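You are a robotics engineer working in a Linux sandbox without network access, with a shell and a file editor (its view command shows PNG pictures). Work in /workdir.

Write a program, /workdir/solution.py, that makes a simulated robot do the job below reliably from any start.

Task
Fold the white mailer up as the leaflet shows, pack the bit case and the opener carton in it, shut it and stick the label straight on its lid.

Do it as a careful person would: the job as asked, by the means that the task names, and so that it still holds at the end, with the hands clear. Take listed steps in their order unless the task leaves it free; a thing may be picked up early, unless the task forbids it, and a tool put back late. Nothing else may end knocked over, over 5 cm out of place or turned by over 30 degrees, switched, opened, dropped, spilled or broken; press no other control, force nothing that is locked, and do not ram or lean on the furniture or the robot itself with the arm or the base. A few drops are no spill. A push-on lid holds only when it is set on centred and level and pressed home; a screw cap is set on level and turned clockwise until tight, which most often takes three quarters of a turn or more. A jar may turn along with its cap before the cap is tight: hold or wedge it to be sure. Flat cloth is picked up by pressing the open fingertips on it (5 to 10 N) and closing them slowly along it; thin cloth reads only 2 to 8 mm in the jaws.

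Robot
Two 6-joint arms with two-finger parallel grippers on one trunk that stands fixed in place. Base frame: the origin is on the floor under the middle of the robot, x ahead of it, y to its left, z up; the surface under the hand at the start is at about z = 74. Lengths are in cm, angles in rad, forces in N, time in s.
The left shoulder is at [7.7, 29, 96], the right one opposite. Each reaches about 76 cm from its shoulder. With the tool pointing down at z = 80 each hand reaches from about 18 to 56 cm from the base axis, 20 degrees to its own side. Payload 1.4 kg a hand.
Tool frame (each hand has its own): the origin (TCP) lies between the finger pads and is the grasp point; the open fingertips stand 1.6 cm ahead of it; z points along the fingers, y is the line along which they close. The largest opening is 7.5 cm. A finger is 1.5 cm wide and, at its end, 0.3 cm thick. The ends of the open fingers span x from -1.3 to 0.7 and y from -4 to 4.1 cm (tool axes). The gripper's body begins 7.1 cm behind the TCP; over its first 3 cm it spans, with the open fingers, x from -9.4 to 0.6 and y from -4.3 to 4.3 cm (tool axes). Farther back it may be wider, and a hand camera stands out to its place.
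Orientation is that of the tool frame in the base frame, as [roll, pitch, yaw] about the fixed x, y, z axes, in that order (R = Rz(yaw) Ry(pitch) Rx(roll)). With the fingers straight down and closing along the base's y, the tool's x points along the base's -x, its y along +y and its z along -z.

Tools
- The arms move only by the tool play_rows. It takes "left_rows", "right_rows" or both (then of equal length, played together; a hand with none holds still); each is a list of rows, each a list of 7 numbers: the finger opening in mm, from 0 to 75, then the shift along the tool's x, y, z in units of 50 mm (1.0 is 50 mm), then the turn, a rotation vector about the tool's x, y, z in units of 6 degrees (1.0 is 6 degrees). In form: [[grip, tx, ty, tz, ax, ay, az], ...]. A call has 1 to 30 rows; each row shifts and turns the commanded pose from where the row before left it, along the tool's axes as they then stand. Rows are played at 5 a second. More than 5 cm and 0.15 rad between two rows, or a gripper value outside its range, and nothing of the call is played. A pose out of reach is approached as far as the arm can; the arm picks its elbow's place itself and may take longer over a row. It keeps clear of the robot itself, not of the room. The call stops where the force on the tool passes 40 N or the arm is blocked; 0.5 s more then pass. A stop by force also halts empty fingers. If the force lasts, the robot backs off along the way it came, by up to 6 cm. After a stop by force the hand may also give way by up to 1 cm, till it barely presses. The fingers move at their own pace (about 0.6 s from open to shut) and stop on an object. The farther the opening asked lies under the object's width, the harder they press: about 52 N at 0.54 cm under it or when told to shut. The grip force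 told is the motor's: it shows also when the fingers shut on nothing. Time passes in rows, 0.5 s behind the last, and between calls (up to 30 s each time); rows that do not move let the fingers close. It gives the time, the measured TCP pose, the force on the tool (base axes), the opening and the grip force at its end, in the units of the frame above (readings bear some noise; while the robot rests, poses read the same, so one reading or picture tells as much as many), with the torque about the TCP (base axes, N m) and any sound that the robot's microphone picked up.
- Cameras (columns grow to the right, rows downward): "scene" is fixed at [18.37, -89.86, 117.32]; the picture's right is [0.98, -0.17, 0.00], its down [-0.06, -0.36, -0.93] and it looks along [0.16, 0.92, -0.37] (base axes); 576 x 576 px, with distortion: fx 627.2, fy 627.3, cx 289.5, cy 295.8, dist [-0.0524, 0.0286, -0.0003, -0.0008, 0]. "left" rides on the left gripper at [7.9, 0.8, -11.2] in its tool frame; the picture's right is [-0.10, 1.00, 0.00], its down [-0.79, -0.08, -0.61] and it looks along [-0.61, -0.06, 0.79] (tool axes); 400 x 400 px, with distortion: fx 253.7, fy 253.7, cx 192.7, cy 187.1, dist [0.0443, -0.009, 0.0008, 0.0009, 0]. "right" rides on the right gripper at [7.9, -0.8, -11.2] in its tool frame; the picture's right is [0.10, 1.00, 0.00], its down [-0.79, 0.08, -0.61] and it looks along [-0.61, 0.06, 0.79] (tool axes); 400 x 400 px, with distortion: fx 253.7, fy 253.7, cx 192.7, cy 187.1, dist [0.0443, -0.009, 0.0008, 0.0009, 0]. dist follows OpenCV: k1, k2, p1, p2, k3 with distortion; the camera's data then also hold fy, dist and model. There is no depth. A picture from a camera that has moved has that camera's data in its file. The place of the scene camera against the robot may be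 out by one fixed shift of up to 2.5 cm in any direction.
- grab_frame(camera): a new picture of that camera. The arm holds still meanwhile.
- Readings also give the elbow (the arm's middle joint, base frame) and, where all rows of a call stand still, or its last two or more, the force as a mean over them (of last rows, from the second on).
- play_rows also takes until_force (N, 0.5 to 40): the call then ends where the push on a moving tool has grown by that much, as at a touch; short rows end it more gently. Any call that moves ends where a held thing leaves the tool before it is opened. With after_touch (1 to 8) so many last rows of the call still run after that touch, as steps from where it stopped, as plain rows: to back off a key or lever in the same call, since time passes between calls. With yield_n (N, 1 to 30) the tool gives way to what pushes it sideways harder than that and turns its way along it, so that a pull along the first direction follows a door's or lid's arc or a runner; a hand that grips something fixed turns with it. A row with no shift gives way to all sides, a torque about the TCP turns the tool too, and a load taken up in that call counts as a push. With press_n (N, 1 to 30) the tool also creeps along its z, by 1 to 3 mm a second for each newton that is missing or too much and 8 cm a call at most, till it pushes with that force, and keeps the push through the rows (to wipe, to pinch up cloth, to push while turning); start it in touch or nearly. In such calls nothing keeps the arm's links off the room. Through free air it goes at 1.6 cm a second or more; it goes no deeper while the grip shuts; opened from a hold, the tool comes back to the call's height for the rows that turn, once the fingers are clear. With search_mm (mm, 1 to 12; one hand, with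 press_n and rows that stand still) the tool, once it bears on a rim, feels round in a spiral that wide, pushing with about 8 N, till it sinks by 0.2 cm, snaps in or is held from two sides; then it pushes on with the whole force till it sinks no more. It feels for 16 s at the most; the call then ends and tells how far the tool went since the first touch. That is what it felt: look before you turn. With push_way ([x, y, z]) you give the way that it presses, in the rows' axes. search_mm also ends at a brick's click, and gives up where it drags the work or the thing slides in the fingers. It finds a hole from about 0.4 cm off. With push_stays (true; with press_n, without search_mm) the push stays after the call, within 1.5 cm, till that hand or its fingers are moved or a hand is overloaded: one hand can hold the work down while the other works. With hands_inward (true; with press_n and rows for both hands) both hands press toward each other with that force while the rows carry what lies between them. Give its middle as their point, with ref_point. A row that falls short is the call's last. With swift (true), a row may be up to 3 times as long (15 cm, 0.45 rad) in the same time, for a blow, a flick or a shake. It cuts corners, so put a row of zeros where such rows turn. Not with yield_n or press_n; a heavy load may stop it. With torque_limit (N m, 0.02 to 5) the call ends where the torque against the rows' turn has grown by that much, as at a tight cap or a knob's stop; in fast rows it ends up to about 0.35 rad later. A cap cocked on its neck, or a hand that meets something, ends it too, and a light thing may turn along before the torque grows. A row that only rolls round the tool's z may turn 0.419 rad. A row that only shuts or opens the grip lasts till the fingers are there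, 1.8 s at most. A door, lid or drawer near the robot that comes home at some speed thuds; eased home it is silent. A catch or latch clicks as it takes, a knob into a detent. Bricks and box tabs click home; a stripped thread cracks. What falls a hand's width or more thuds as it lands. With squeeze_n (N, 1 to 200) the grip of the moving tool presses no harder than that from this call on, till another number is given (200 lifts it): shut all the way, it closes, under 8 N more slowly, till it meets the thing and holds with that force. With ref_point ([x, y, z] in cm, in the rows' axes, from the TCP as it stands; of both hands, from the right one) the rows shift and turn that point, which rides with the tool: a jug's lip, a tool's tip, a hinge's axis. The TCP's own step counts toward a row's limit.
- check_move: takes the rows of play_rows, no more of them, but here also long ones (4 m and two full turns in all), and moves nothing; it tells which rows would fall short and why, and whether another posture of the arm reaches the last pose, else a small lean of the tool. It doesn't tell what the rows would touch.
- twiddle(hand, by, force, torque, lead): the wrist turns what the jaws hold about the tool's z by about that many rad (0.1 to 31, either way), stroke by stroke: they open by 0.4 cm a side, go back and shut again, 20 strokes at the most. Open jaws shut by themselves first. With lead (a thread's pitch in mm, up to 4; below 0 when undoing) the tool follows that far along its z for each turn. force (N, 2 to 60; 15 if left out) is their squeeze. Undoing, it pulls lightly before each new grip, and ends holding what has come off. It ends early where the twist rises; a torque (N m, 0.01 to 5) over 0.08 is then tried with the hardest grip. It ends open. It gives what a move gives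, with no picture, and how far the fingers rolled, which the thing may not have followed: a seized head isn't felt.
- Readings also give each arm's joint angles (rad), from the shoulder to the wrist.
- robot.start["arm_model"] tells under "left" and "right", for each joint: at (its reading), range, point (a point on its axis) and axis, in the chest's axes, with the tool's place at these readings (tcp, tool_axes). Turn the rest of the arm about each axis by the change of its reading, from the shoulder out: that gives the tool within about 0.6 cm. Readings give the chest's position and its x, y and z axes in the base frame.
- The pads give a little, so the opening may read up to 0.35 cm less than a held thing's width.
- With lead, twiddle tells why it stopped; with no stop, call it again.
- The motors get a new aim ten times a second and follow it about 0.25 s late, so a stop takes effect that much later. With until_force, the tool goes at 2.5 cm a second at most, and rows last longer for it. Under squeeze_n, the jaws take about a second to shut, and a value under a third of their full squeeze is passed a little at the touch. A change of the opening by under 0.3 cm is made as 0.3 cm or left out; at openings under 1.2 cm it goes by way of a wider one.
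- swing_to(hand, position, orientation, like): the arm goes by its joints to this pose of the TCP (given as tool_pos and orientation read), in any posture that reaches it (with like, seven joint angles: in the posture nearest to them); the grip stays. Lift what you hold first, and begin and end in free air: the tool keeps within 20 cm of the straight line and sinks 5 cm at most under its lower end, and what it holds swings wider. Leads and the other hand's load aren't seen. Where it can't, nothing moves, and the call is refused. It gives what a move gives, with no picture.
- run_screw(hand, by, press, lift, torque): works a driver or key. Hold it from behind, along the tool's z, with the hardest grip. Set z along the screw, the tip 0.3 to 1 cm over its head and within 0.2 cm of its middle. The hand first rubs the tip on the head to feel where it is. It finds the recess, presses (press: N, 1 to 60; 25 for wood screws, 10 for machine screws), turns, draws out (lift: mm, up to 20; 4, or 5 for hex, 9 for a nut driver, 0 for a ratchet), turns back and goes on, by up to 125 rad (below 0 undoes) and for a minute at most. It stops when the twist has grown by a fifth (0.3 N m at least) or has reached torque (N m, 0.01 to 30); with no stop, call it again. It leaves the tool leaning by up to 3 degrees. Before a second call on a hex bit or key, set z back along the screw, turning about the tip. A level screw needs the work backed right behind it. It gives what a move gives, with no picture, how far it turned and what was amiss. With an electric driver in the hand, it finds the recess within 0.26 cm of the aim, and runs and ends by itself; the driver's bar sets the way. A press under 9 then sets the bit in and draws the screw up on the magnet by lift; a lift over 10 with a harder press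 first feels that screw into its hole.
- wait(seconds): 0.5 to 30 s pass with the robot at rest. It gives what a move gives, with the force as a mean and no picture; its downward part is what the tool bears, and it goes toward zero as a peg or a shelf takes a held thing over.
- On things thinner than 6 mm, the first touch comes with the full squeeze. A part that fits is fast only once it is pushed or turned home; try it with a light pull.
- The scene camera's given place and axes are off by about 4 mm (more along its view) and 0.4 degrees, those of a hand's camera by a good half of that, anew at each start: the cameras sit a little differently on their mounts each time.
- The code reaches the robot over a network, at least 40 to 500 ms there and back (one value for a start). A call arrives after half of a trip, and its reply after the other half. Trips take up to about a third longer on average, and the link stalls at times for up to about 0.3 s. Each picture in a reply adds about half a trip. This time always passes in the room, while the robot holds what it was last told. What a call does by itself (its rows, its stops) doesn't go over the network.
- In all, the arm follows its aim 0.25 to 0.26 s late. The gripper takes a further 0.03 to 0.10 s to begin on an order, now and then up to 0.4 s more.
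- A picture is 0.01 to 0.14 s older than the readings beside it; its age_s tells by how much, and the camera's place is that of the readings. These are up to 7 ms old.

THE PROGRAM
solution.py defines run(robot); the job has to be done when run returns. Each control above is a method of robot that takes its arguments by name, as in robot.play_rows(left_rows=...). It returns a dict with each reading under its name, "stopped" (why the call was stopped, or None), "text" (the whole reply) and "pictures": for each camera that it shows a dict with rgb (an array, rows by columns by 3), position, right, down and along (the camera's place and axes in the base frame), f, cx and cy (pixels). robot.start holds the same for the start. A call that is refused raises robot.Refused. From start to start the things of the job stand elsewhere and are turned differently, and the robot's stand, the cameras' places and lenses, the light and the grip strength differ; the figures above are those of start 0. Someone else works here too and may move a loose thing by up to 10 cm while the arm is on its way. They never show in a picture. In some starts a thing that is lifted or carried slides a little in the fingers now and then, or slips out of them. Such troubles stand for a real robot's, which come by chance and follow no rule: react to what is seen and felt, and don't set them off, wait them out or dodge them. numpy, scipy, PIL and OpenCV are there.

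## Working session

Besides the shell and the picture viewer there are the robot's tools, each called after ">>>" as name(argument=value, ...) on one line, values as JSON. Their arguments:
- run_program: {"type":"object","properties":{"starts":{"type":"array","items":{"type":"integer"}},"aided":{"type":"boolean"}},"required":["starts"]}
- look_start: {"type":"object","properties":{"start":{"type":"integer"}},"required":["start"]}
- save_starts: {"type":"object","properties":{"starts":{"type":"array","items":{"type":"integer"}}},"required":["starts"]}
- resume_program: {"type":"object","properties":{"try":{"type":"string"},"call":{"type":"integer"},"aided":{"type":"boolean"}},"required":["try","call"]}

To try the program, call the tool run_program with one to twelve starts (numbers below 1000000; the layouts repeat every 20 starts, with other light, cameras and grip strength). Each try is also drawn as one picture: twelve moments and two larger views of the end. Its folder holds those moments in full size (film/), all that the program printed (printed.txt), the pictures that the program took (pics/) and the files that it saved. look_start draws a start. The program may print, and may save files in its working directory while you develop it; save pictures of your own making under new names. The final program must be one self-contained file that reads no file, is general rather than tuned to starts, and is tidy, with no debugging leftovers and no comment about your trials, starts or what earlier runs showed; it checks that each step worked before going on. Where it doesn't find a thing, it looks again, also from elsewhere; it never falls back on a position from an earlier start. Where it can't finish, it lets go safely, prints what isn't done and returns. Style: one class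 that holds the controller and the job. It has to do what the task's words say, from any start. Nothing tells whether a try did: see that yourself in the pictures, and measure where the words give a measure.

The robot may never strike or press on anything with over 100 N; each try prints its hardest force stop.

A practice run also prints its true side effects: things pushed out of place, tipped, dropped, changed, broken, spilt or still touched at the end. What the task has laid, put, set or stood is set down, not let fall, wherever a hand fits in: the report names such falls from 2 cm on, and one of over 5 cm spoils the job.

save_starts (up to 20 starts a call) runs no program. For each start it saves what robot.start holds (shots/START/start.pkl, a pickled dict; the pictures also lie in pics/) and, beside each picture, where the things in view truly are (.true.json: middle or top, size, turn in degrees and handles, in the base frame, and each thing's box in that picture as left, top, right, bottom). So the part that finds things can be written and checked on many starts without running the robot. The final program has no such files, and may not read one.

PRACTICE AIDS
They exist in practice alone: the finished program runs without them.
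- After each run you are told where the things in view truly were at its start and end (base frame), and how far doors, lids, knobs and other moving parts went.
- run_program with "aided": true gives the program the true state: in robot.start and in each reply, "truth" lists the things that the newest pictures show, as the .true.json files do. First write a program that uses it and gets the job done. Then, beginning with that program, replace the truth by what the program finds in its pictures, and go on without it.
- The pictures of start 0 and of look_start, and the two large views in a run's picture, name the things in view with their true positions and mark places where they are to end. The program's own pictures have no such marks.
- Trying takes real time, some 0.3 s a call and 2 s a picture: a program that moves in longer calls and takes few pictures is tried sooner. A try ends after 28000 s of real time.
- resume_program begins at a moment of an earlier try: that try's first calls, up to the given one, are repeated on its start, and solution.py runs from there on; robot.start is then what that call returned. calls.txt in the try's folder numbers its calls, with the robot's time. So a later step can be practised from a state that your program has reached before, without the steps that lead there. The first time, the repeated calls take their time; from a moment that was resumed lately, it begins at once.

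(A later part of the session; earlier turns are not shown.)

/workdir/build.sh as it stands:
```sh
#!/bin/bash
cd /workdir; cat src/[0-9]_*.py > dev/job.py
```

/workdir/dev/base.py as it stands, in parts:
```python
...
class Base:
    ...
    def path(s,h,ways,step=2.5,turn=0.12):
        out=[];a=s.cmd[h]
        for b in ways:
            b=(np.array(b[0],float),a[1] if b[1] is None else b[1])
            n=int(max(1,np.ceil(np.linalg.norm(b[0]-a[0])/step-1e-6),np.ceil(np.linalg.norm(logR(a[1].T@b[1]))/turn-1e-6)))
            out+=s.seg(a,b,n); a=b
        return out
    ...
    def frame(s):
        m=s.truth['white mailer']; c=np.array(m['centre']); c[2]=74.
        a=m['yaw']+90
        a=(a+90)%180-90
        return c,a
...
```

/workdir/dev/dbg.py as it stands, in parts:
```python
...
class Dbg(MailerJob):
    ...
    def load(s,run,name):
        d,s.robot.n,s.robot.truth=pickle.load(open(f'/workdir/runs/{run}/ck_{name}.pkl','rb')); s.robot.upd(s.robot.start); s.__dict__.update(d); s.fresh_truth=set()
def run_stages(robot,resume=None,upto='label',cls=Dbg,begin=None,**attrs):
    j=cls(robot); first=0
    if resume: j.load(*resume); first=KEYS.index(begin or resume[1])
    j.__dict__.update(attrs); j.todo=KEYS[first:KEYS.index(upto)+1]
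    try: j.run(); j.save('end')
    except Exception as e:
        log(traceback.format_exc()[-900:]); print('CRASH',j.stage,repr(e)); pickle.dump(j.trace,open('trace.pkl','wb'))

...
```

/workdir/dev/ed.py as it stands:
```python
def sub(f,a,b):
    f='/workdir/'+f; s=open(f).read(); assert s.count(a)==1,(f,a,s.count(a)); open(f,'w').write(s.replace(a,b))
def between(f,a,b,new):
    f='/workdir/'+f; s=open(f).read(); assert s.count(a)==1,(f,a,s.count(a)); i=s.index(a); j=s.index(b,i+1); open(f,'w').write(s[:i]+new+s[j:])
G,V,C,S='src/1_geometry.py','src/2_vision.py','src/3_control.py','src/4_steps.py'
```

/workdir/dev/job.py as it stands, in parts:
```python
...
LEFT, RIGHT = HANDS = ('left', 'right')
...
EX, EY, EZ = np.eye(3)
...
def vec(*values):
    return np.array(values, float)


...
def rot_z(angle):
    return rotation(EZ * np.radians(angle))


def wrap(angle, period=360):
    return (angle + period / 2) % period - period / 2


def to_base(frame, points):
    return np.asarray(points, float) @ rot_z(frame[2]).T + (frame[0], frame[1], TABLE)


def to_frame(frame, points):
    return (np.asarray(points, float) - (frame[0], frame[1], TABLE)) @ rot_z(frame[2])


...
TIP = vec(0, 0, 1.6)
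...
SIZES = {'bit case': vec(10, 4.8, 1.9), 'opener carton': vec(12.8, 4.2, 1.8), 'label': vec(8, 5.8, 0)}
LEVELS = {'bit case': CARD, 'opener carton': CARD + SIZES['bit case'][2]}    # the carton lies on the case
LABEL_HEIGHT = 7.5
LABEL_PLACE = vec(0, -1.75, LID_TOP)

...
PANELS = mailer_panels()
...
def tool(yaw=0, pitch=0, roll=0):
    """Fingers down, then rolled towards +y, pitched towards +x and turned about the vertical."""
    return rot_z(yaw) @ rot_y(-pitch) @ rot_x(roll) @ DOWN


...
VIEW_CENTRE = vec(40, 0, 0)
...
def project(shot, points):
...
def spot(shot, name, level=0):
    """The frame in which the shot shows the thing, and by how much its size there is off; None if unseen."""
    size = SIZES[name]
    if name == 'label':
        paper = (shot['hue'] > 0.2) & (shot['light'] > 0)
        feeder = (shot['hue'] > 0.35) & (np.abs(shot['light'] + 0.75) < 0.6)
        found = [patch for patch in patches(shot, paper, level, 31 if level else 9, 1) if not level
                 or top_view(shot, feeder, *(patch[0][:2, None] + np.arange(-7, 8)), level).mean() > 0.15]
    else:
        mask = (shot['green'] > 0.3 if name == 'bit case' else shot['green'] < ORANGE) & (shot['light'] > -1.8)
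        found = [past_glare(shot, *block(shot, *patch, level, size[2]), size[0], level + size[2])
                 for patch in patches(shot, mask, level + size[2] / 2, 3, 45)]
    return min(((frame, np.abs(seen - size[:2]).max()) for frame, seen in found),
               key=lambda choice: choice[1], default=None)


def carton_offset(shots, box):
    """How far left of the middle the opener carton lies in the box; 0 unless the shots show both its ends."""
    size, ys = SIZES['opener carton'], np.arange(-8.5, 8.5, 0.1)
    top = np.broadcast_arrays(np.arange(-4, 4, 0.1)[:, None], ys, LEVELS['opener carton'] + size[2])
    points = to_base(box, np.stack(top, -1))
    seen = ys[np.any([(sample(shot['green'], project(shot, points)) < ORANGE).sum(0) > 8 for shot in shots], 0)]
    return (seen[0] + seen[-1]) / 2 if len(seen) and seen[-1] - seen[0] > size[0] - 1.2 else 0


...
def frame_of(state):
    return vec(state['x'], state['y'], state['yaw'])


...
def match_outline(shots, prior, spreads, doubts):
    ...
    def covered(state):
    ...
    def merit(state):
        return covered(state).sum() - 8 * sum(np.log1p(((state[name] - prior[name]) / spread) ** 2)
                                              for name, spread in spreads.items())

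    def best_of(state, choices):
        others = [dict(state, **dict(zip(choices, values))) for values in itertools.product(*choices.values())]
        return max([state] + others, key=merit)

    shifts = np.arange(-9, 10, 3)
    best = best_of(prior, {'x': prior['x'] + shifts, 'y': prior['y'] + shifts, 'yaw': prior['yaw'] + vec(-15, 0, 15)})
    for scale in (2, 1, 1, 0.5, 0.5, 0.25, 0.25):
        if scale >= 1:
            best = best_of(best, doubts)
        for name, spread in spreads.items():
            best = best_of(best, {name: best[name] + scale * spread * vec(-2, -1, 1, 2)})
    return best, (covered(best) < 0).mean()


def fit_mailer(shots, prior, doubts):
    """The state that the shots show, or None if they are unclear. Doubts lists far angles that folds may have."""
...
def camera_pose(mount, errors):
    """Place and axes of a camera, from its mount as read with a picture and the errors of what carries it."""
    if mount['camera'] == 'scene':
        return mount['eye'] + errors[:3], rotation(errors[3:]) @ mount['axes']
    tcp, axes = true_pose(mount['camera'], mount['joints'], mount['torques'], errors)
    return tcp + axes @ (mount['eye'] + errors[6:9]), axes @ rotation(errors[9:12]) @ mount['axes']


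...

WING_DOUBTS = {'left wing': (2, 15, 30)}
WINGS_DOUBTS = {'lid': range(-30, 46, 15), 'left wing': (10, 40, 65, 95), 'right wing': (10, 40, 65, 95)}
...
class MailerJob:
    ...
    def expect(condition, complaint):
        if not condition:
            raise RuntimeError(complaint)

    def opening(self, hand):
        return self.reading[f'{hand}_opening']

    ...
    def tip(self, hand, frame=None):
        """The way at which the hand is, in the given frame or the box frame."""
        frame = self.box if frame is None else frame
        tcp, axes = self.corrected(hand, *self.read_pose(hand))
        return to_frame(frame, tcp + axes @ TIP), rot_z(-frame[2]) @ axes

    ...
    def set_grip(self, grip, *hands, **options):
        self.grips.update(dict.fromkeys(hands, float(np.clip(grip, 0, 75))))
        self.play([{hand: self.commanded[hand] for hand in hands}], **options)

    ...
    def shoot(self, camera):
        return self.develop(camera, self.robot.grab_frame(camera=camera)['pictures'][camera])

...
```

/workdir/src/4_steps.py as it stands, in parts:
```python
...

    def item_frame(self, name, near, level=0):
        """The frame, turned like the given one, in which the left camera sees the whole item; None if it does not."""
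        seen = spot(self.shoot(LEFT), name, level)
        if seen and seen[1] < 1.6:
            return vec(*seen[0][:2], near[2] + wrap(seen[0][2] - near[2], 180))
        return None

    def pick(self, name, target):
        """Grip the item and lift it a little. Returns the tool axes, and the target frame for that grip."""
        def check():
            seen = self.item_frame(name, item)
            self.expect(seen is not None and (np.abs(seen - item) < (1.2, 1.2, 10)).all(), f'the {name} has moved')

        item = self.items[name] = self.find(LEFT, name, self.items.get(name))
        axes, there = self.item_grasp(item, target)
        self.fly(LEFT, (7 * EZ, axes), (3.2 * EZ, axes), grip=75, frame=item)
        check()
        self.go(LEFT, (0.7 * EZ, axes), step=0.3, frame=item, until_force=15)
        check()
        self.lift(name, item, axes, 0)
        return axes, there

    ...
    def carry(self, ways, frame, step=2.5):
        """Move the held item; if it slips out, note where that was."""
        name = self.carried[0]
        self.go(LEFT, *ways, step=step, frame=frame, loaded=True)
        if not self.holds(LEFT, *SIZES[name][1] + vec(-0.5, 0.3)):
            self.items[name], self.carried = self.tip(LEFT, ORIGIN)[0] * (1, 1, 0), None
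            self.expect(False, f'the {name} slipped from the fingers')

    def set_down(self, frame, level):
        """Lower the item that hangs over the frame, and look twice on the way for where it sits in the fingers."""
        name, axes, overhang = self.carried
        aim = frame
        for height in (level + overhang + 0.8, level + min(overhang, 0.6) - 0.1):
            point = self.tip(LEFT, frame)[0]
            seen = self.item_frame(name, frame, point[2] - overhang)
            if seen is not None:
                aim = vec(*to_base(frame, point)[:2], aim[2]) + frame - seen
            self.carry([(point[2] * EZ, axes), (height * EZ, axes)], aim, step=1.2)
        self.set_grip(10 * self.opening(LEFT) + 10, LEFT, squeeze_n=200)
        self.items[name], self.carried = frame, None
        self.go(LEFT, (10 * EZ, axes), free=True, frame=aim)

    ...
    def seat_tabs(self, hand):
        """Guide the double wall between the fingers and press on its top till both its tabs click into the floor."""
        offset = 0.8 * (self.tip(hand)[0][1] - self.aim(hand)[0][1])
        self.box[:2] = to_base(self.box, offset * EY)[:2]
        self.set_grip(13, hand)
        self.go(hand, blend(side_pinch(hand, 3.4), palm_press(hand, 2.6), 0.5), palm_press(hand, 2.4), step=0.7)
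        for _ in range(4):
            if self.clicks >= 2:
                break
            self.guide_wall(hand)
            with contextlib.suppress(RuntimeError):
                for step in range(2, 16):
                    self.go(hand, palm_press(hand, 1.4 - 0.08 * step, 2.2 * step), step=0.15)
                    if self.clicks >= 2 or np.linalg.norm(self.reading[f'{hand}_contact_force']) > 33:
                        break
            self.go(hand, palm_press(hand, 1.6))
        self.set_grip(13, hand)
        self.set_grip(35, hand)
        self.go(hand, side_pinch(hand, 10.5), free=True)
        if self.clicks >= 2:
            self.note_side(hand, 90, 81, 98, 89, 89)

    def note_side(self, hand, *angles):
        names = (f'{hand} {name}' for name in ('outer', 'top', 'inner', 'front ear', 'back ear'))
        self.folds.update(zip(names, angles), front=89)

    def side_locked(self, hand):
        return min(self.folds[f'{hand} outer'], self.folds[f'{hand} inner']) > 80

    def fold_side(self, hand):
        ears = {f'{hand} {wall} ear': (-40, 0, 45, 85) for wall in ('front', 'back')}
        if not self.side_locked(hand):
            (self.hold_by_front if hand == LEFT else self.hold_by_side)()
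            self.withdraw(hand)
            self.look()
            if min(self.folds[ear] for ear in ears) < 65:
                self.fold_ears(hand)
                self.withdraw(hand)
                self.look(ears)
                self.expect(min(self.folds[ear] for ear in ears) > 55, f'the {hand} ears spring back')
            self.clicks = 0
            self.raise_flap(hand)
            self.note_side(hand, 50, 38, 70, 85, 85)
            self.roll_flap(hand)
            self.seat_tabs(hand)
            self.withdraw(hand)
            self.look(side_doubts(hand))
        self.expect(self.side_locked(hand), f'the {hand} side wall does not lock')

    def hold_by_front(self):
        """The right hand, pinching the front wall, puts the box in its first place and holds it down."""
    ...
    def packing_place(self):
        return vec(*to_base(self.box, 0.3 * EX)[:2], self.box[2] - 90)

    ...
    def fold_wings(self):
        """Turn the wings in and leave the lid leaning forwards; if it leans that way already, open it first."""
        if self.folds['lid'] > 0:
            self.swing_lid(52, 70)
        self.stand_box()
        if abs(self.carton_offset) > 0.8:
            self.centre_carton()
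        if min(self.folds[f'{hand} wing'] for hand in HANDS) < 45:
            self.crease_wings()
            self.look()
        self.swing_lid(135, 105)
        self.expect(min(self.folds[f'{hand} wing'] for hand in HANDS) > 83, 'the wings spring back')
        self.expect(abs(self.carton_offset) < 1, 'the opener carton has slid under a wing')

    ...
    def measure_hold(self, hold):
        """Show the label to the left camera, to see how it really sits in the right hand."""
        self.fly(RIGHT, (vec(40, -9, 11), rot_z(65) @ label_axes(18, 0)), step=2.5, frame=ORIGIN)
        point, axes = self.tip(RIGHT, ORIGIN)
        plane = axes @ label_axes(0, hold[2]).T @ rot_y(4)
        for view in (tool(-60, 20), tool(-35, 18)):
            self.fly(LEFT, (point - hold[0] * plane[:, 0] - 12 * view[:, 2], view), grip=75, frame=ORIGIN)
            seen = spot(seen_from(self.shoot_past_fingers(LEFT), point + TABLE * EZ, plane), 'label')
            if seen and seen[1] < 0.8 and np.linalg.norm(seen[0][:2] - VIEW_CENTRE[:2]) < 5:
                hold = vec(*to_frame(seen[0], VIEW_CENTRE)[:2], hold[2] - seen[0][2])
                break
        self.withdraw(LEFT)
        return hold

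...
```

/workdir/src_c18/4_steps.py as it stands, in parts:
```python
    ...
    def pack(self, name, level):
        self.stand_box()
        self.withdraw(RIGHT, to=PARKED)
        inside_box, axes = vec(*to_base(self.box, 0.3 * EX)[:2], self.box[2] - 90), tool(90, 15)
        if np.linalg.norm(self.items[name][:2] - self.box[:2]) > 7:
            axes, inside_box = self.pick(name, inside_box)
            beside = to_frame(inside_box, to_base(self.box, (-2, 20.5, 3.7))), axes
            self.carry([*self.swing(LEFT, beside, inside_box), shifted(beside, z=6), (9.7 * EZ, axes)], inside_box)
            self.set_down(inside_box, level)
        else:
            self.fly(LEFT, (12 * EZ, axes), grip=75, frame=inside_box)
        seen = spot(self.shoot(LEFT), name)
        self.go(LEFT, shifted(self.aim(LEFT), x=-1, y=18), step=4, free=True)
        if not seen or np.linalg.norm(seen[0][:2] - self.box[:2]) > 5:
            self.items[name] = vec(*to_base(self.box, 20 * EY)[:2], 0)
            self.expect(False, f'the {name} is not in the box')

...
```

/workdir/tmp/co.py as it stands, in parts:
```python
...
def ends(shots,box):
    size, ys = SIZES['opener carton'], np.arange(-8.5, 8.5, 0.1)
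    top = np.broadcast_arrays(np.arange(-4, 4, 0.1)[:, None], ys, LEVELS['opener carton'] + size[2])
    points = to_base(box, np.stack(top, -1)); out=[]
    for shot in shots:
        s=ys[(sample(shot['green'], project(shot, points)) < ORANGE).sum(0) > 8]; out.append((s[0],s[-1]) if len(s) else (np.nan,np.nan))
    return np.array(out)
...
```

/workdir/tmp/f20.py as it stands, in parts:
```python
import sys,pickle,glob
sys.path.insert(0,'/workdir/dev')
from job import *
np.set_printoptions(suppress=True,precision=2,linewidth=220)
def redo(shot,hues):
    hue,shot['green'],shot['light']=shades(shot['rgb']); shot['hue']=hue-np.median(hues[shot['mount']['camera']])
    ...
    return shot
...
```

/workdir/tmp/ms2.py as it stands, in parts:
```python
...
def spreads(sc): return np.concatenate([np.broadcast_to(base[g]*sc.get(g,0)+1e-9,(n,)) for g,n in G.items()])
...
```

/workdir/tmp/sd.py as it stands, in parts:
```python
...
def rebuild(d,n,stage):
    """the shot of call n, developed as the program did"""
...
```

```bash
cd /workdir/tmp; timeout 550 python3 sd2.py 2>&1 | cut -c1-150
```

```text
21 [ 0.16 -0.21 -0.21 -0.21 -0.    0.1   0.02] [ 0.06 -0.24 -0.22 -0.22  0.02  0.1   0.02] 11.2
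22 [ 0.25 -0.07  0.02 -0.01  0.11  0.42 -0.  ] [ 0.37 -0.38 -0.23 -0.29  0.19  1.13 -0.01] 10.4
23 [ 0.3  -0.29 -0.11 -0.19  0.22  0.15  0.07] [ 0.38 -0.45 -0.09 -0.23  0.43  0.2   0.1 ] 10.7
24 [ 0.24 -0.68  0.27 -0.19  0.97  0.26  0.07] [  0.32  -3.11 -11.61  -5.35  -4.47   0.45   0.08] 13.6
25 [ 0.13 -0.32 -0.11 -0.2   0.24  0.24  0.16] [ 0.18 -0.46 -0.06 -0.23  0.48  0.38  0.11] 11.2
28 [ 0.45 -0.33 -0.15 -0.22  0.22  0.28  0.02] [ 0.5  -0.49 -0.17 -0.3   0.39  0.52  0.03] 10.8
29 [ 0.11 -0.44 -0.18 -0.29  0.32  0.21  0.15] [-0.04 -0.34  0.03 -0.12  0.43  0.32  0.1 ] 11.0
30 [ 0.37 -0.48 -0.25 -0.35  0.27  0.27  0.21] [ 0.36 -0.54 -0.12 -0.29  0.49  0.36  0.2 ] 11.1
32 [ 0.19 -0.59  0.02 -0.22  0.75  0.36  0.42] [ 0.27 -0.58  0.01 -0.22  0.72  0.32  0.33] 11.0
33 [ 0.31 -0.4  -0.23 -0.3   0.2   0.24  0.1 ] [ 0.42 -0.6  -0.5  -0.54  0.11  0.19  0.12] 11.1
34 [ 0.34 -0.39 -0.11 -0.23  0.33  0.13  0.01] [ 0.45 -0.55 -0.27 -0.39  0.33  0.17  0.1 ] 11.0
35 [ 0.25 -0.3  -0.31 -0.3  -0.01  0.36  0.05] [ 0.35 -0.54 -0.33 -0.42  0.25  0.4  -0.01] 10.5
37 [-0.09  0.35 -0.26  0.   -0.69  0.03 -0.46] [-0.13  0.3  -0.02  0.12 -0.36  0.21 -0.43] 10.8
39 [ 0.14 -0.22 -0.13 -0.17  0.11  0.58  0.06] [ 0.13 -0.17 -0.03 -0.09  0.16  0.73 -0.02] 11.4
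40 [-0.14 -0.62 -0.14 -0.35  0.55  0.32  0.32] [-0.22 -0.7  -0.14 -0.38  0.64  0.52  0.31] 11.7
46 [ 0.27 -0.93 -0.36 -0.65  0.56  0.38  0.31] [ 0.41 -2.79 -7.29 -4.23 -2.87  0.44  0.29] 14.0
47 [-0.06 -0.11 -0.08 -0.09  0.04  0.33  0.02] [ 0.06 -0.17 -0.13 -0.14  0.05  0.57 -0.1 ] 11.0
51 [ 0.17 -0.26 -0.15 -0.2   0.13  0.3   0.06] [ 0.13 -0.3  -0.06 -0.16  0.28  0.46  0.04] 11.1
open, plain, scaled, near, dlen, dwid, dz
median [ 0.22 -0.32 -0.15 -0.21  0.22  0.28  0.06  0.29 -0.48 -0.13 -0.26  0.27  0.39  0.09]
sd     [0.15 0.27 0.14 0.14 0.34 0.12 0.18 0.2  0.84 3.01 1.45 1.3  0.23 0.17]
21 [-0.25 -0.15 -0.52 -0.3  -0.31 -0.    0.13] [-0.25 -0.18 -0.3  -0.23 -0.1  -0.05  0.12] 11.6
22 [ 0.09  0.44 -0.55 -0.   -0.88 -0.24 -0.45] [-0.04  0.49 -0.22  0.17 -0.65 -0.21 -0.52] 10.3
23 [ 0.26 -0.22 -0.41 -0.31 -0.17  0.01  0.1 ] [ 0.33 -0.46 -0.43 -0.45  0.03 -0.02  0.18] 10.8
Traceback (most recent call last):
  File "/workdir/tmp/sd2.py", line 17, in <module>
    level=tip[2]-over; f,seen=raw(sh,name,level); v=t['things'].get(name)
                              ~~~^^^^^^^^^^^^^^^
  File "/workdir/tmp/sd2.py", line 5, in raw
    return min((block(sh,*p,level,size[2]) for p in patches(sh,mask,level+size[2]/2,3,45)),key=lambda c:np.abs(c[1]-size[:2]).max())
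ValueError: min() iterable argument is empty
```

```bash
cd /workdir/dev && python3 - <<'E'
from ed import *
sub(V,'''    shifts = np.arange(-9, 10, 3)
    best = best_of(prior, {'x': prior['x'] + shifts, 'y': prior['y'] + shifts, 'yaw': prior['yaw'] + vec(-15, 0, 15)})
    for scale in (2, 1, 1, 0.5, 0.5, 0.25, 0.25):
        if scale >= 1:
            best = best_of(best, doubts)
        for name, spread in spreads.items():
            best = best_of(best, {name: best[name] + scale * spread * vec(-2, -1, 1, 2)})
    return best, (covered(best) < 0).mean()
''','''    def settled(state):
        for scale in (2, 1, 1, 0.5, 0.5, 0.25, 0.25):
            if scale >= 1:
                state = best_of(state, doubts)
            for name, spread in spreads.items():
                state = best_of(state, {name: state[name] + scale * spread * vec(-2, -1, 1, 2)})
        return state

    shifts = np.arange(-9, 10, 3)
    far = best_of(prior, {'x': prior['x'] + shifts, 'y': prior['y'] + shifts, 'yaw': prior['yaw'] + vec(-15, 0, 15)})
    best = settled(prior) if far is prior else max(settled(prior), settled(far), key=merit)
    return best, (covered(best) < 0).mean()
''')
sub(V,'''    """The frame in which the shot shows the thing, and by how much its size there is off; None if unseen."""''',
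'''    """The frame in which the shot shows the thing, by how much its size is off, and its length; None if unseen."""''')
sub(V,'''    return min(((frame, np.abs(seen - size[:2]).max()) for frame, seen in found),
''','''    return min(((frame, np.abs(seen - size[:2]).max(), seen[0]) for frame, seen in found),
''')
sub(V,'''    """How far left of the middle the opener carton lies in the box; 0 unless the shots show both its ends."""''',
'''    """How far left of its place the opener carton lies in the box; 0 unless the shots show both its ends."""''')
sub(V,"    return (seen[0] + seen[-1]) / 2 if len(seen)","    return (seen[0] + seen[-1]) / 2 - PACKING_PLACE[1] if len(seen)")
sub(G,"LABEL_HEIGHT = 7.5\n","PACKING_PLACE = vec(0.3, -0.5, 0)\nLABEL_HEIGHT = 7.5\n")
sub(S,"to_base(self.box, 0.3 * EX)[:2]","to_base(self.box, PACKING_PLACE)[:2]")
sub(S,"abs(self.carton_offset) < 1,","abs(self.carton_offset) < 1.1,")
between(S,"    def item_frame(self, name, near, level=0):","    def pick(self, name, target):","")
sub(S,'''            seen = self.item_frame(name, item)
            self.expect(seen is not None and (np.abs(seen - item) < (1.2, 1.2, 10)).all(), f'the {name} has moved')
''','''            seen = spot(self.shoot(LEFT), name)
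            self.expect(seen and seen[1] < 1.6 and (np.abs(wrap(seen[0] - item, 180)) < (1.2, 1.2, 10)).all(),
                        f'the {name} has moved')
''')
between(S,"    def set_down(self, frame, level):","        self.set_grip(10 * self.opening(LEFT) + 10, LEFT, squeeze_n=200)",
'''    def set_down(self, frame, level):
        """See where the item that hangs over the frame sits in the fingers, and lower it into its place."""
        name, axes, overhang = self.carried
        point, shot = self.tip(LEFT, frame)[0], self.shoot(LEFT)
        seen, aim = spot(shot, name, point[2] - overhang), frame
        if seen and seen[1] < 1.4:
            middle = shot['eye'][:2] + (seen[0][:2] - shot['eye'][:2]) * SIZES[name][0] / seen[2]
            aim = frame + vec(*to_base(frame, point)[:2] - middle, wrap(frame[2] - seen[0][2], 180))
        self.carry([(z * EZ, axes) for z in (point[2], level + min(overhang, 0.6) - 0.1)], aim, step=1)
''')
sub(S,'''            self.note_side(hand, 90, 81, 98, 89, 89)
''','''            self.note_side(hand, *LOCKED_SIDE)
''')
sub(S,'''        self.expect(self.side_locked(hand), f'the {hand} side wall does not lock')
''','''        self.expect(self.side_locked(hand), f'the {hand} side wall does not lock')
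        self.note_side(hand, *LOCKED_SIDE)
''')
sub(C,'''WING_DOUBTS = {''','''# Outer wall, wall top, inner wall, front ear and back ear of a side whose tabs are in their slots.
LOCKED_SIDE = (90, 79, 100, 89, 89)

WING_DOUBTS = {''')
sub(S,"(vec(40, -9, 11), rot_z(65)","(vec(37, -8.5, 11), rot_z(65)")
sub(S,"- 12 * view[:, 2], view)","- 11 * view[:, 2], view)")
sub(S,"(tool(-60, 20), tool(-35, 18))","(tool(-60, 20), tool(-40, 24))")
sub(S,'''                hold = vec(*to_frame(seen[0], VIEW_CENTRE)[:2], hold[2] - seen[0][2])
''','''                grip = to_frame(seen[0], VIEW_CENTRE)[:2]
                hold = vec(*np.clip(hold[:2], grip - 0.4, grip + 0.4), hold[2] - seen[0][2])
''')
E
cd /workdir && grep -n "def between" -A8 dev/ed.py; grep -n "item_frame" -r src dev/*.py; sed -n 1,50p src/4_steps.py; ./build.sh; grep -h "LOOK drag" runs/124_start46/log.txt
```

```text
3:def between(f,a,b,new):
4-    f='/workdir/'+f; s=open(f).read(); assert s.count(a)==1,(f,a,s.count(a)); i=s.index(a); j=s.index(b,i+1); open(f,'w').write(s[:i]+new+s[j:])
5-G,V,C,S='src/1_geometry.py','src/2_vision.py','src/3_control.py','src/4_steps.py'
dev/dry.py:75:    def item_frame(s,name,near,level=0): s.last=name; return near.copy()
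dev/job.py:1180:    def item_frame(self, name, near, level=0):
dev/job.py:1190:            seen = self.item_frame(name, item)
dev/job.py:1221:            seen = self.item_frame(name, frame, point[2] - overhang)
    # ------------------------------------------------------------ making room

    def item_grasp(self, item, target):
        """Tool axes, in the item's frame, and the target frame that leave the left arm most room to move."""
        choices = []
        for end, target_end, pitch in itertools.product((0, 180), (0, 180), (15, 30, 0, -12, 42)):
            axes, there = tool(end, pitch), target + vec(0, 0, target_end)
            room = min(self.slack(LEFT, [(z * EZ, axes) for z in (0.6, 9)], frame) for frame in (item, there))
            choices.append((room - abs(pitch - 15) / 500, axes, there))
        return max(choices, key=lambda choice: choice[0])[1:]

    def pick(self, name, target):
        """Grip the item and lift it a little. Returns the tool axes, and the target frame for that grip."""
        def check():
            seen = spot(self.shoot(LEFT), name)
            self.expect(seen and seen[1] < 1.6 and (np.abs(wrap(seen[0] - item, 180)) < (1.2, 1.2, 10)).all(),
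                        f'the {name} has moved')

        item = self.items[name] = self.find(LEFT, name, self.items.get(name))
        axes, there = self.item_grasp(item, target)
        self.fly(LEFT, (7 * EZ, axes), (3.2 * EZ, axes), grip=75, frame=item)
        check()
        self.go(LEFT, (0.7 * EZ, axes), step=0.3, frame=item, until_force=15)
        check()
        self.lift(name, item, axes, 0)
        return axes, there

    def lift(self, name, frame, axes, level):
        self.pinch(LEFT, f'the {name}', *SIZES[name][1] + vec(-0.5, 0.3), squeeze_n=ITEMS[name])
        self.carried = name, axes, self.tip(LEFT)[0][2] - level
        self.carry([((level + 3.7) * EZ, axes)], frame)

    def carry(self, ways, frame, step=2.5):
        """Move the held item; if it slips out, note where that was."""
        name = self.carried[0]
        self.go(LEFT, *ways, step=step, frame=frame, loaded=True)
        if not self.holds(LEFT, *SIZES[name][1] + vec(-0.5, 0.3)):
            self.items[name], self.carried = self.tip(LEFT, ORIGIN)[0] * (1, 1, 0), None
            self.expect(False, f'the {name} slipped from the fingers')

    def set_down(self, frame, level):
        """See where the item that hangs over the frame sits in the fingers, and lower it into its place."""
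        name, axes, overhang = self.carried
        point, shot = self.tip(LEFT, frame)[0], self.shoot(LEFT)
        seen, aim = spot(shot, name, point[2] - overhang), frame
        if seen and seen[1] < 1.4:
            middle = shot['eye'][:2] + (seen[0][:2] - shot['eye'][:2]) * SIZES[name][0] / seen[2]
            aim = frame + vec(*to_base(frame, point)[:2] - middle, wrap(frame[2] - seen[0][2], 180))
        self.carry([(z * EZ, axes) for z in (point[2], level + min(overhang, 0.6) - 0.1)], aim, step=1)
        self.set_grip(10 * self.opening(LEFT) + 10, LEFT, squeeze_n=200)
108 LOOK drag_blank:1340 [40.5 4.2 11.3] w0.02 189/279 ERR [0.2 0.2 0.3] 
113 LOOK drag_blank:1340 [38.1 3.7 17.6] back79 lid20 w0.08 78/114 ERR [-2.1 -0.3 7.3] back-9 lid+10
118 LOOK drag_blank:1340 [40.7 3. 1.8] back89 lid9 w0.05 303/338 ERR [-0. -0.1 -0. ] 
```

```bash
cd /workdir/tmp; cat > redo_look.py <<'E'
from f20 import *
import time
np.set_printoptions(precision=1)
for f in sys.argv[1:]:
    D=pickle.load(open(f,'rb'))
    shots=[redo(s,D['hues']) for s in D['shots'][-3:]]
    for s in shots: s['eye'],s['axes']=camera_pose(s['mount'],D['errors'][s['mount']['camera']])
    t=time.time(); st=fit_mailer(shots,dict(D['prior']),D['doubts'] or {}); t=time.time()-t
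    T=D['truth']
    print(f[-28:],D['where'],'old',frame_of(D['result'])-frame_of(T),'new',frame_of(st)-frame_of(T) if st else None,{k:(round(st[k]),round(D['result'][k]),round(T[k])) for k in PANELS if st and k in T and abs(st[k]-T[k])>7},'%.1fs'%t)
E
python3 redo_look.py /workdir/runs/124_start46/look_*.pkl; grep -n -B6 -A3 "has moved" /workdir/runs/124_start34/log.txt | cut -c1-220; sed -n 60,100p /workdir/dev/dry.py
```

```text
uns/124_start46/look_088.pkl lift_wing:1297 old [ 0. -0. -0.] new [-5.6 -3.5 16.7] {'left wing': (-1, 15, 16)} 0.4s
uns/124_start46/look_108.pkl drag_blank:1340 old [0.2 0.2 0.3] new [0.1 0.3 0.3] {} 0.5s
uns/124_start46/look_113.pkl drag_blank:1340 old [-2.1 -0.3  7.3] new [-0.  -0.1  0.1] {} 0.4s
uns/124_start46/look_118.pkl drag_blank:1340 old [-0.  -0.1 -0. ] new [-0.1 -0.1  0.1] {} 0.3s
uns/124_start46/look_122.pkl fold_back_wall:1362 old [-0.   0.1 -0.1] new [-0.1  0.  -0. ] {'back': (151, 135, 135)} 0.3s
uns/124_start46/look_137.pkl fold_back_wall:1380 old [-0.  -0.1  0.1] new [-0.  -0.1  0.1] {} 0.4s
uns/124_start46/look_161.pkl review:1892 old [-0.  -0.   0.1] new [ 0.1 -0.   0. ] {} 0.6s
uns/124_start46/look_178.pkl raise_front_wall:1411 old [ 0.1 -0.  -0.1] new [ 0.  -0.1 -0. ] {} 0.4s
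uns/124_start46/look_203.pkl fold_side:1553 old [-0.1 -0.1 -0. ] new [-0.1 -0.  -0.1] {} 0.4s
uns/124_start46/look_215.pkl fold_side:1557 old [ 0. -0. -0.] new [-0.1 -0.  -0.1] {} 0.4s
uns/124_start46/look_223.pkl raise_flap:1489 old [-0.1 -0.   0.1] new [-0.1 -0.1  0.1] {} 0.5s
uns/124_start46/look_265.pkl fold_side:1565 old [-0.1 -0.1  0.2] new [-0.1 -0.1  0.2] {} 0.6s
uns/124_start46/look_276.pkl fold_side:1553 old [ 0.2 -0.3 -0.1] new [ 0.1 -0.4  0.1] {'right front ear': (-62, -70, -31)} 0.4s
uns/124_start46/look_288.pkl fold_side:1557 old [ 0.2 -0.4 -0.2] new [ 0.2 -0.3 -0.3] {} 0.4s
uns/124_start46/look_296.pkl raise_flap:1489 old [-0.1 -0.8  0.1] new [-0.1 -0.6 -0.2] {} 0.5s
uns/124_start46/look_325.pkl fold_side:1565 old [ 0.  -0.1  0.3] new [0.  0.  0.3] {} 0.6s
uns/124_start46/look_333.pkl crease_tuck:1598 old [0.1 0.2 0.5] new [0.  0.2 0.5] {} 0.4s
uns/124_start46/look_345.pkl crease_tuck:1610 old [0.1 0.1 0.1] new [0.  0.1 0.2] {} 0.4s
uns/124_start46/look_355.pkl stand_box:1624 old [ 0.   0.1 -0.2] new [ 0.   0.1 -0.2] {} 0.4s
uns/124_start46/look_377.pkl stand_box:1617 old [ 0.2  0.  -0.1] new [ 0.1  0.  -0.1] {} 0.4s
uns/124_start46/look_399.pkl stand_box:1617 old [ 0.1 -0.   0.1] new [0.1 0.  0. ] {} 0.4s
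uns/124_start46/look_417.pkl centre_carton:1661 old [ 0.1 -0.  -0. ] new [ 0.1  0.  -0. ] {} 0.4s
uns/124_start46/look_430.pkl fold_wings:1717 old [-0.4  0.1  1.7] new [-0.5 -0.   1.7] {} 0.5s
uns/124_start46/look_445.pkl swing_lid:1706 old [-0.1  0.2  0.4] new [-0.1  0.2  0.4] {} 0.5s
uns/124_start46/look_463.pkl shut:1756 old [-0.   0.4 -0.2] new [-0.   0.3 -0.1] {'tuck': (1, 88, 86), 'right wing': (90, 90, 98)} 0.4s
uns/124_start46/look_479.pkl lay_label:1804 old [-0.1 -0.1 -0. ] new [-0.1 -0.1  0. ] {'right wing': (90, 90, 98)} 0.3s
uns/124_start46/look_499.pkl stick_label:1828 old [-0.   0.4 -0.1] new [-0.   0.4 -0. ] {'tuck': (0, 88, 86), 'right wing': (90, 90, 98)} 0.4s
309-376 LOOK stand_box:1624 [39.1 9.4 6.4] tuck63 w0.05 213/303 ERR [-0. 0.3 -0. ] Lwing+4 Louter-6 Router-4
310-377 [590] pack:1631 R[-2.9 -36.2 17.9] e[0.1 -0.2 -0.1] F[-1 1 -1] o7.49 | box[ 0.  -0.3  0.1]
311-378 [594] pick:1193 L[-4.4 30.2 11.5] e[0.1 -0.1 -0.1] F[-4 -2 0] o7.47 
312-found bit case [ 28.3  39.2 -42.9] error [-0.28, -0.18] -0.1 pictures 1
313-380 [596] pick:1195 L[-7.6 30.9 3.3] e[-0.1 0. 0.1] F[1 -1 1] o7.47 
314-382 [599] pick:1197 L[-7.5 30.9 0.8] e[-0. 0. 0.1] F[0 0 2] o7.47 
315:!!!! FAIL pack the bit case the bit case has moved ['pack:1633', 'pick:1198', 'check:1191']
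316-385 [601] back_out:1026 L[-7.5 30.9 0.8] e[-0. 0. -0.] F[0 0 2] o7.47 
317-386 [602] back_out:1031 L[-7.5 30.9 14.9] e[-0. 0.1 -0.1] F[0 -1 -2] o7.47 
318-387 [604] back_out:1026 R[-2.9 -36.3 18. ] e[-0. -0.1 -0. ] F[2 0 2] o7.49 
        s.held=s.held|set(hands) if g==0 else s.held-set(hands); super().set_grip(g,*hands,**k)
    def raise_lid(s): s.held=s.held|{LEFT}; super().raise_lid()
    def raise_front_wall(s): s.held=s.held|{RIGHT}; super().raise_front_wall()
    def expect(s,*a): pass
    def opening(s,h): return 4.8
    def wait(s,t): s.time+=t
    def look(s,*a,**k): pass
    def look_flat(s): s.withdraw(*HANDS)
    def develop(s,*a): pass
    def find_blank(s,*a): s.box=s.true0.copy()
    def survey(s,stations):
        frame = vec(np.clip(s.box[0], 32, 36), np.clip(s.box[1], -8, 8), 0)
        for st in stations: s.both(lambda hand: s.swing(hand, sided(hand, *st), frame),grip=75, step=4, free=True, frame=frame)
    def shoot(s,c): return s
    def shoot_past_fingers(s,c): return s
    def item_frame(s,name,near,level=0): s.last=name; return near.copy()
    def pick(s,name,*a):
        s.busy=None; return super().pick(name,*a)
    def pinch(s,h,what,*a,**k):
        if what[4:] in ITEMS: s.busy=what[4:]
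        super().pinch(h,what,*a,**k)
    def set_down(s,frame,level):
        name=s.carried[0]; super().set_down(frame,level); s.busy=None; s.packed=frame
        if level: s.real.pop(name)
        else: s.real[name]=frame.copy()
def _spot(s,name,*a): s.last=name; return (s.lab if name=='label' else s.real[name] if name in s.real else s.packed).copy(),0
job.spot=_spot; job.seen_from=lambda s,*a: s; job.sample=lambda *a: np.zeros(3); job.project=lambda *a: 0; job.top_view=lambda *a: np.zeros((9,9),np.float32); Dry.__getitem__=lambda s,k: 0
LIMIT=dict(wall=4,reach=10,plate=1.5,table=1,feeder=2,easel=2,item=1,hands=1.5)
def run(starts,upto=None,cls=Dry,every=2,quiet=False):
    W=collections.defaultdict(list)
    for n in starts:
        d=cls(n,every)
        for name,(_,f,_) in zip('prepare clear square back front left right tuck case carton wings shut peel label'.split(),d.steps()):
            d.stage=name; f()
            if name==upto: break
        for k,v in d.worst.items(): W[k].append(v)
    if not quiet:
        print('time',round(d.time),'calls',d.calls,dict(d.rows))
        for k,v in W.items():
            bad=sorted(x for x in v if x[0]<LIMIT.get(k[1],1.5))
            if bad: print(k,len(bad),*[f'{a}@{b}[{c}]' for a,b,c in bad[:5]])
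```

```bash
cd /workdir/tmp; cat > redo_look.py <<'E'
from f20 import *
import time
np.set_printoptions(precision=1)
def shots_of(D):
    shots=[redo(dict(s),D['hues']) for s in D['shots'][-3:]]
    for s in shots:
        c=s['mount']['camera']; s['eye'],s['axes']=camera_pose(s['mount'],D['errors'][c])
        if c in HANDS:
            tips = TIP + np.outer((-0.5, 0.5), D['open'][c] * EY)
            first, last = np.sort(project({**s, **s['mount']}, tips)[:, 0]).astype(int)
            s['light'][262:] = s['light'][140:, :first + 8] = s['light'][140:, last - 8:] = -5
    return shots
if __name__=='__main__':
  n=0
  for f in sys.argv[1:]:
    D=pickle.load(open(f,'rb')); T=D['truth']
    if not T: continue
    st=fit_mailer(shots_of(D),dict(D['prior']),D['doubts'] or {}); n+=1
    old=frame_of(D['result'])-frame_of(T); new=frame_of(st)-frame_of(T) if st else vec(9,9,9)
    diff={k:(round(st[k]),round(D['result'][k]),round(T[k])) for k in PANELS if st and k in T and abs(st[k]-D['result'][k])>5}
    if diff or (np.abs(new-old)>(.2,.2,1)).any(): print(f[-24:],D['where'],'old',old,'new',new,diff,flush=True)
  print(n,'looks')
E
(timeout 560 python3 redo_look.py /workdir/runs/124_start[34]*/look_*.pkl > rl1.txt &  timeout 560 python3 redo_look.py /workdir/runs/123_start*/look_*.pkl /workdir/runs/124_start5*/look_*.pkl > rl2.txt; wait); cat rl1.txt rl2.txt
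```

```text
124_start46/look_113.pkl drag_blank:1340 old [-2.1 -0.3  7.3] new [ 0.  -0.1  0.1] {'back': (87, 79, 87), 'lid': (11, 20, 10)}
124_start47/look_209.pkl fold_side:1553 old [-0.1  0.1  0.1] new [0.1 0.3 0.2] {}
281 looks
123_start27/look_263.pkl review:1861 old [ 0.2  0.2 -0.6] new [ 0.3  0.1 -0.6] {'left outer': (69, 96, 52)}
123_start27/look_273.pkl review:1861 old [ 0.3  0.1 -0.7] new [ 0.1  0.  -0.3] {'left outer': (53, 90, 52), 'left top': (9, 4, 40), 'right front ear': (-13, -8, -13)}
231 looks
```

```bash
cd /workdir/tmp; cat sd.py | head -30; sed -n 318,335p /workdir/runs/124_start34/log.txt | cut -c1-200; cat > mv.py <<'E'
from sd import *
d='/workdir/runs/124_start34'
tiles=[]
for n in (381,383):
    j,sh,t=rebuild(d,n,'case'); print(spot(sh,'bit case'))
    m=np.dstack([(sh['green']>0.3)*255,(sh['light']>-1.8)*100,np.zeros_like(sh['green'])]).astype(np.uint8)
    tiles.append(np.vstack([sh['rgb'],m]))
cv2.imwrite('mv.png',np.hstack(tiles)[...,::-1])
E
python3 mv.py 2>&1 | tail -5
```

```text
import sys,re,glob,os,json,pickle
sys.path.insert(0,'/workdir/dev')
from job import *
np.set_printoptions(suppress=True,precision=2,linewidth=220)
def pictures(d):
    """call number -> picture file"""
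    calls=[l.split() for l in open(d+'/calls.txt') if l.strip()]
    grabs=[int(c[0]) for c in calls if c[-1]=='grab_frame']
    files=sorted((f for f in glob.glob(d+'/pics/*.png') if not os.path.basename(f).startswith('000')),key=lambda f:int(os.path.basename(f).split('_')[0]))
    assert len(files)==len(grabs),(len(files),len(grabs))
    return dict(zip(grabs,files))
def rebuild(d,n,stage):
    """the shot of call n, developed as the program did"""
    ck=pickle.load(open(f'{d}/ck_{stage}.pkl','rb'))[0]; tr=pickle.load(open(d+'/trace.pkl','rb')); t=[t for t in tr if t['n']<n][-1]
    f=pictures(d)[n]; pic=json.load(open(f[:-4]+'.json')); pic['rgb']=cv2.imread(f)[...,::-1].copy()
    j=MailerJob.__new__(MailerJob); j.__dict__.update(ck); j.reading=t['reading']; j.box=t['box']
    return j,j.develop(f.split('_')[-1][:-4],pic),t
if __name__=='__main__':
    rows=[]
    for run in sys.argv[1:]:
        d=f'/workdir/runs/{run}'; log=open(d+'/log.txt').read(); L=log[log.index('== carton'):log.index('== wings')].split('\n')
        ns=[int(l.split()[0]) for l in L if 'set_down' in l][:2]; tiles=[]
        for n in (ns[0]-1,ns[1]-1,ns[1]+3):
            j,sh,t=rebuild(d,n,'carton'); z=j.tip(LEFT)[0][2]; level=z-0.75 if n<ns[1] else LEVELS['opener carton']
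            s=spot(sh,'opener carton',level); v=t['things'].get('opener carton')
            print(run,n,'z %.1f'%z,s and (to_frame(j.box,(*s[0][:2],74))[:2],round(s[1],2)),'true',v and to_frame(j.box,to_base(j.anchor[1],to_frame(j.anchor[0],v['centre']))))
            tiles.append(sh['rgb'][:330])
        rows.append(np.vstack(tiles))
    cv2.imwrite('sd.png',np.hstack(rows)[...,::-1])
387 [604] back_out:1026 R[-2.9 -36.3 18. ] e[-0. -0.1 -0. ] F[2 0 2] o7.49 
388 [606] review:1891 L[-1.2 21.1 15. ] e[-0.2 0.1 0. ] F[-1 0 1] o7.47 R[-1.3 -20.8 15.1] e[-0.3 0.2 0.1] F[-4 -2 0] o7.49 
391 LOOK review:1892 [39.2 9.4 6.6] tuck71 w0.05 214/301 ERR [0. 0.3 0.2] tuck+9 Louter-6 Router-4
392 [608] stand_box:1615 L[-0.9 21. 15. ] e[0.1 0. -0. ] F[1 1 0] o7.47 R[-0.9 -20.9 15.1] e[0.1 0.1 0.1] F[-4 0 -1] o7.49 
395 LOOK stand_box:1617 [39.2 9.3 6.5] tuck68 w0.05 218/303 ERR [0. 0.1 0. ] tuck+6 Louter-6 Router-4
396 [612] pack:1631 R[-2.9 -36.3 18. ] e[0.1 -0.3 0. ] F[5 -1 1] o7.49 | box[-0.  -0.1  0. ]
397 [615] pick:1193 L[-4.4 30.4 11.5] e[0.1 -0.2 -0.1] F[-5 -1 0] o7.47 
found bit case [ 28.3  39.3 -43. ] error [-0.24, -0.14] -0.2 pictures 1
399 [618] pick:1195 L[-7.4 31.1 3.3] e[0. 0.1 0.1] F[-2 0 2] o7.47 
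401 [620] pick:1197 L[-7.5 31. 0.7] e[-0.1 0. 0. ] F[-2 0 2] o7.47 
403 [623] lift:1203 L[-7.5 31. 0.6] e[-0. -0. -0.1] F[1 0 0] o4.77 
404 [624] lift:1205 L[-7.5 31. 3.5] e[-0. -0.1 -0.2] F[1 0 -4] o4.77 
405 [629] pack:1635 L[0.4 -0. 9.8] e[0.1 -0. 0.1] F[-4 3 0] o4.77 | b[ 0.5  0.1  9.9 -0.3]
407 [632] set_down:1224 L[0.2 -0.2 1.9] e[-0. -0.1 0.2] F[0 0 2] o4.77 | b[0.3 0.1 2.  0.7]
409 [633] set_down:1224 L[0.1 0.1 1.1] e[-0.1 -0. 0.3] F[-1 -1 3] o4.77 | b[0.2 0.3 1.3 0.7]
410 [634] set_down:1225 L[0.1 0.2 1.1] e[-0.1 0. 0.3] F[-1 0 2] o5.78 
411 [636] set_down:1227 L[0.2 0.2 10. ] e[-0.1 0. -0. ] F[0 0 -3] o5.78 
413 [638] pack:1640 L[-0.8 18.1 10. ] e[-0. -0.1 -0. ] F[2 -1 1] o5.78 
(array([ 28.46,  39.08, -43.15]), np.float64(0.6722179657077518), np.float64(9.327782034292248))
(array([ 28.18,  39.44, -42.8 ]), np.float64(1.6044803597649082), np.float64(8.395519640235092))
```

View /workdir/tmp/mv.png

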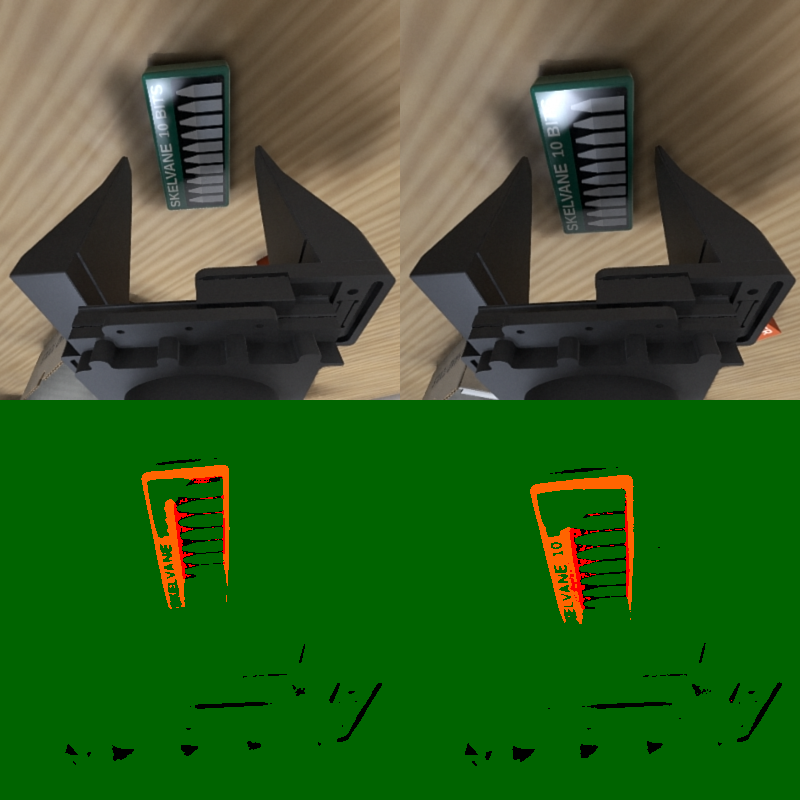

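```bash
cd /workdir/dev && python3 - <<'E'
from ed import *
sub(S,"self.expect(seen and seen[1] < 1.6 and (np.abs(wrap","self.expect(seen and seen[1] < 2.4 and (np.abs(wrap")
E
cd /workdir && ./build.sh && cat > solution.py <<'E'
import sys; sys.path.insert(0,'/workdir/dev')
from dbg import run_stages
def run(robot): run_stages(robot)
E
python3 -c "
import sys; sys.path.insert(0,'dev'); import dbg; print('ok')"; python3 -m pyflakes dev/job.py 2>&1 | head; df -h /workdir | tail -1; du -sh runs
```

```text
ok
python3.13: No module named pyflakes
/dev/vda        252G  7.5G   74G  10% /
5.7G	runs
```

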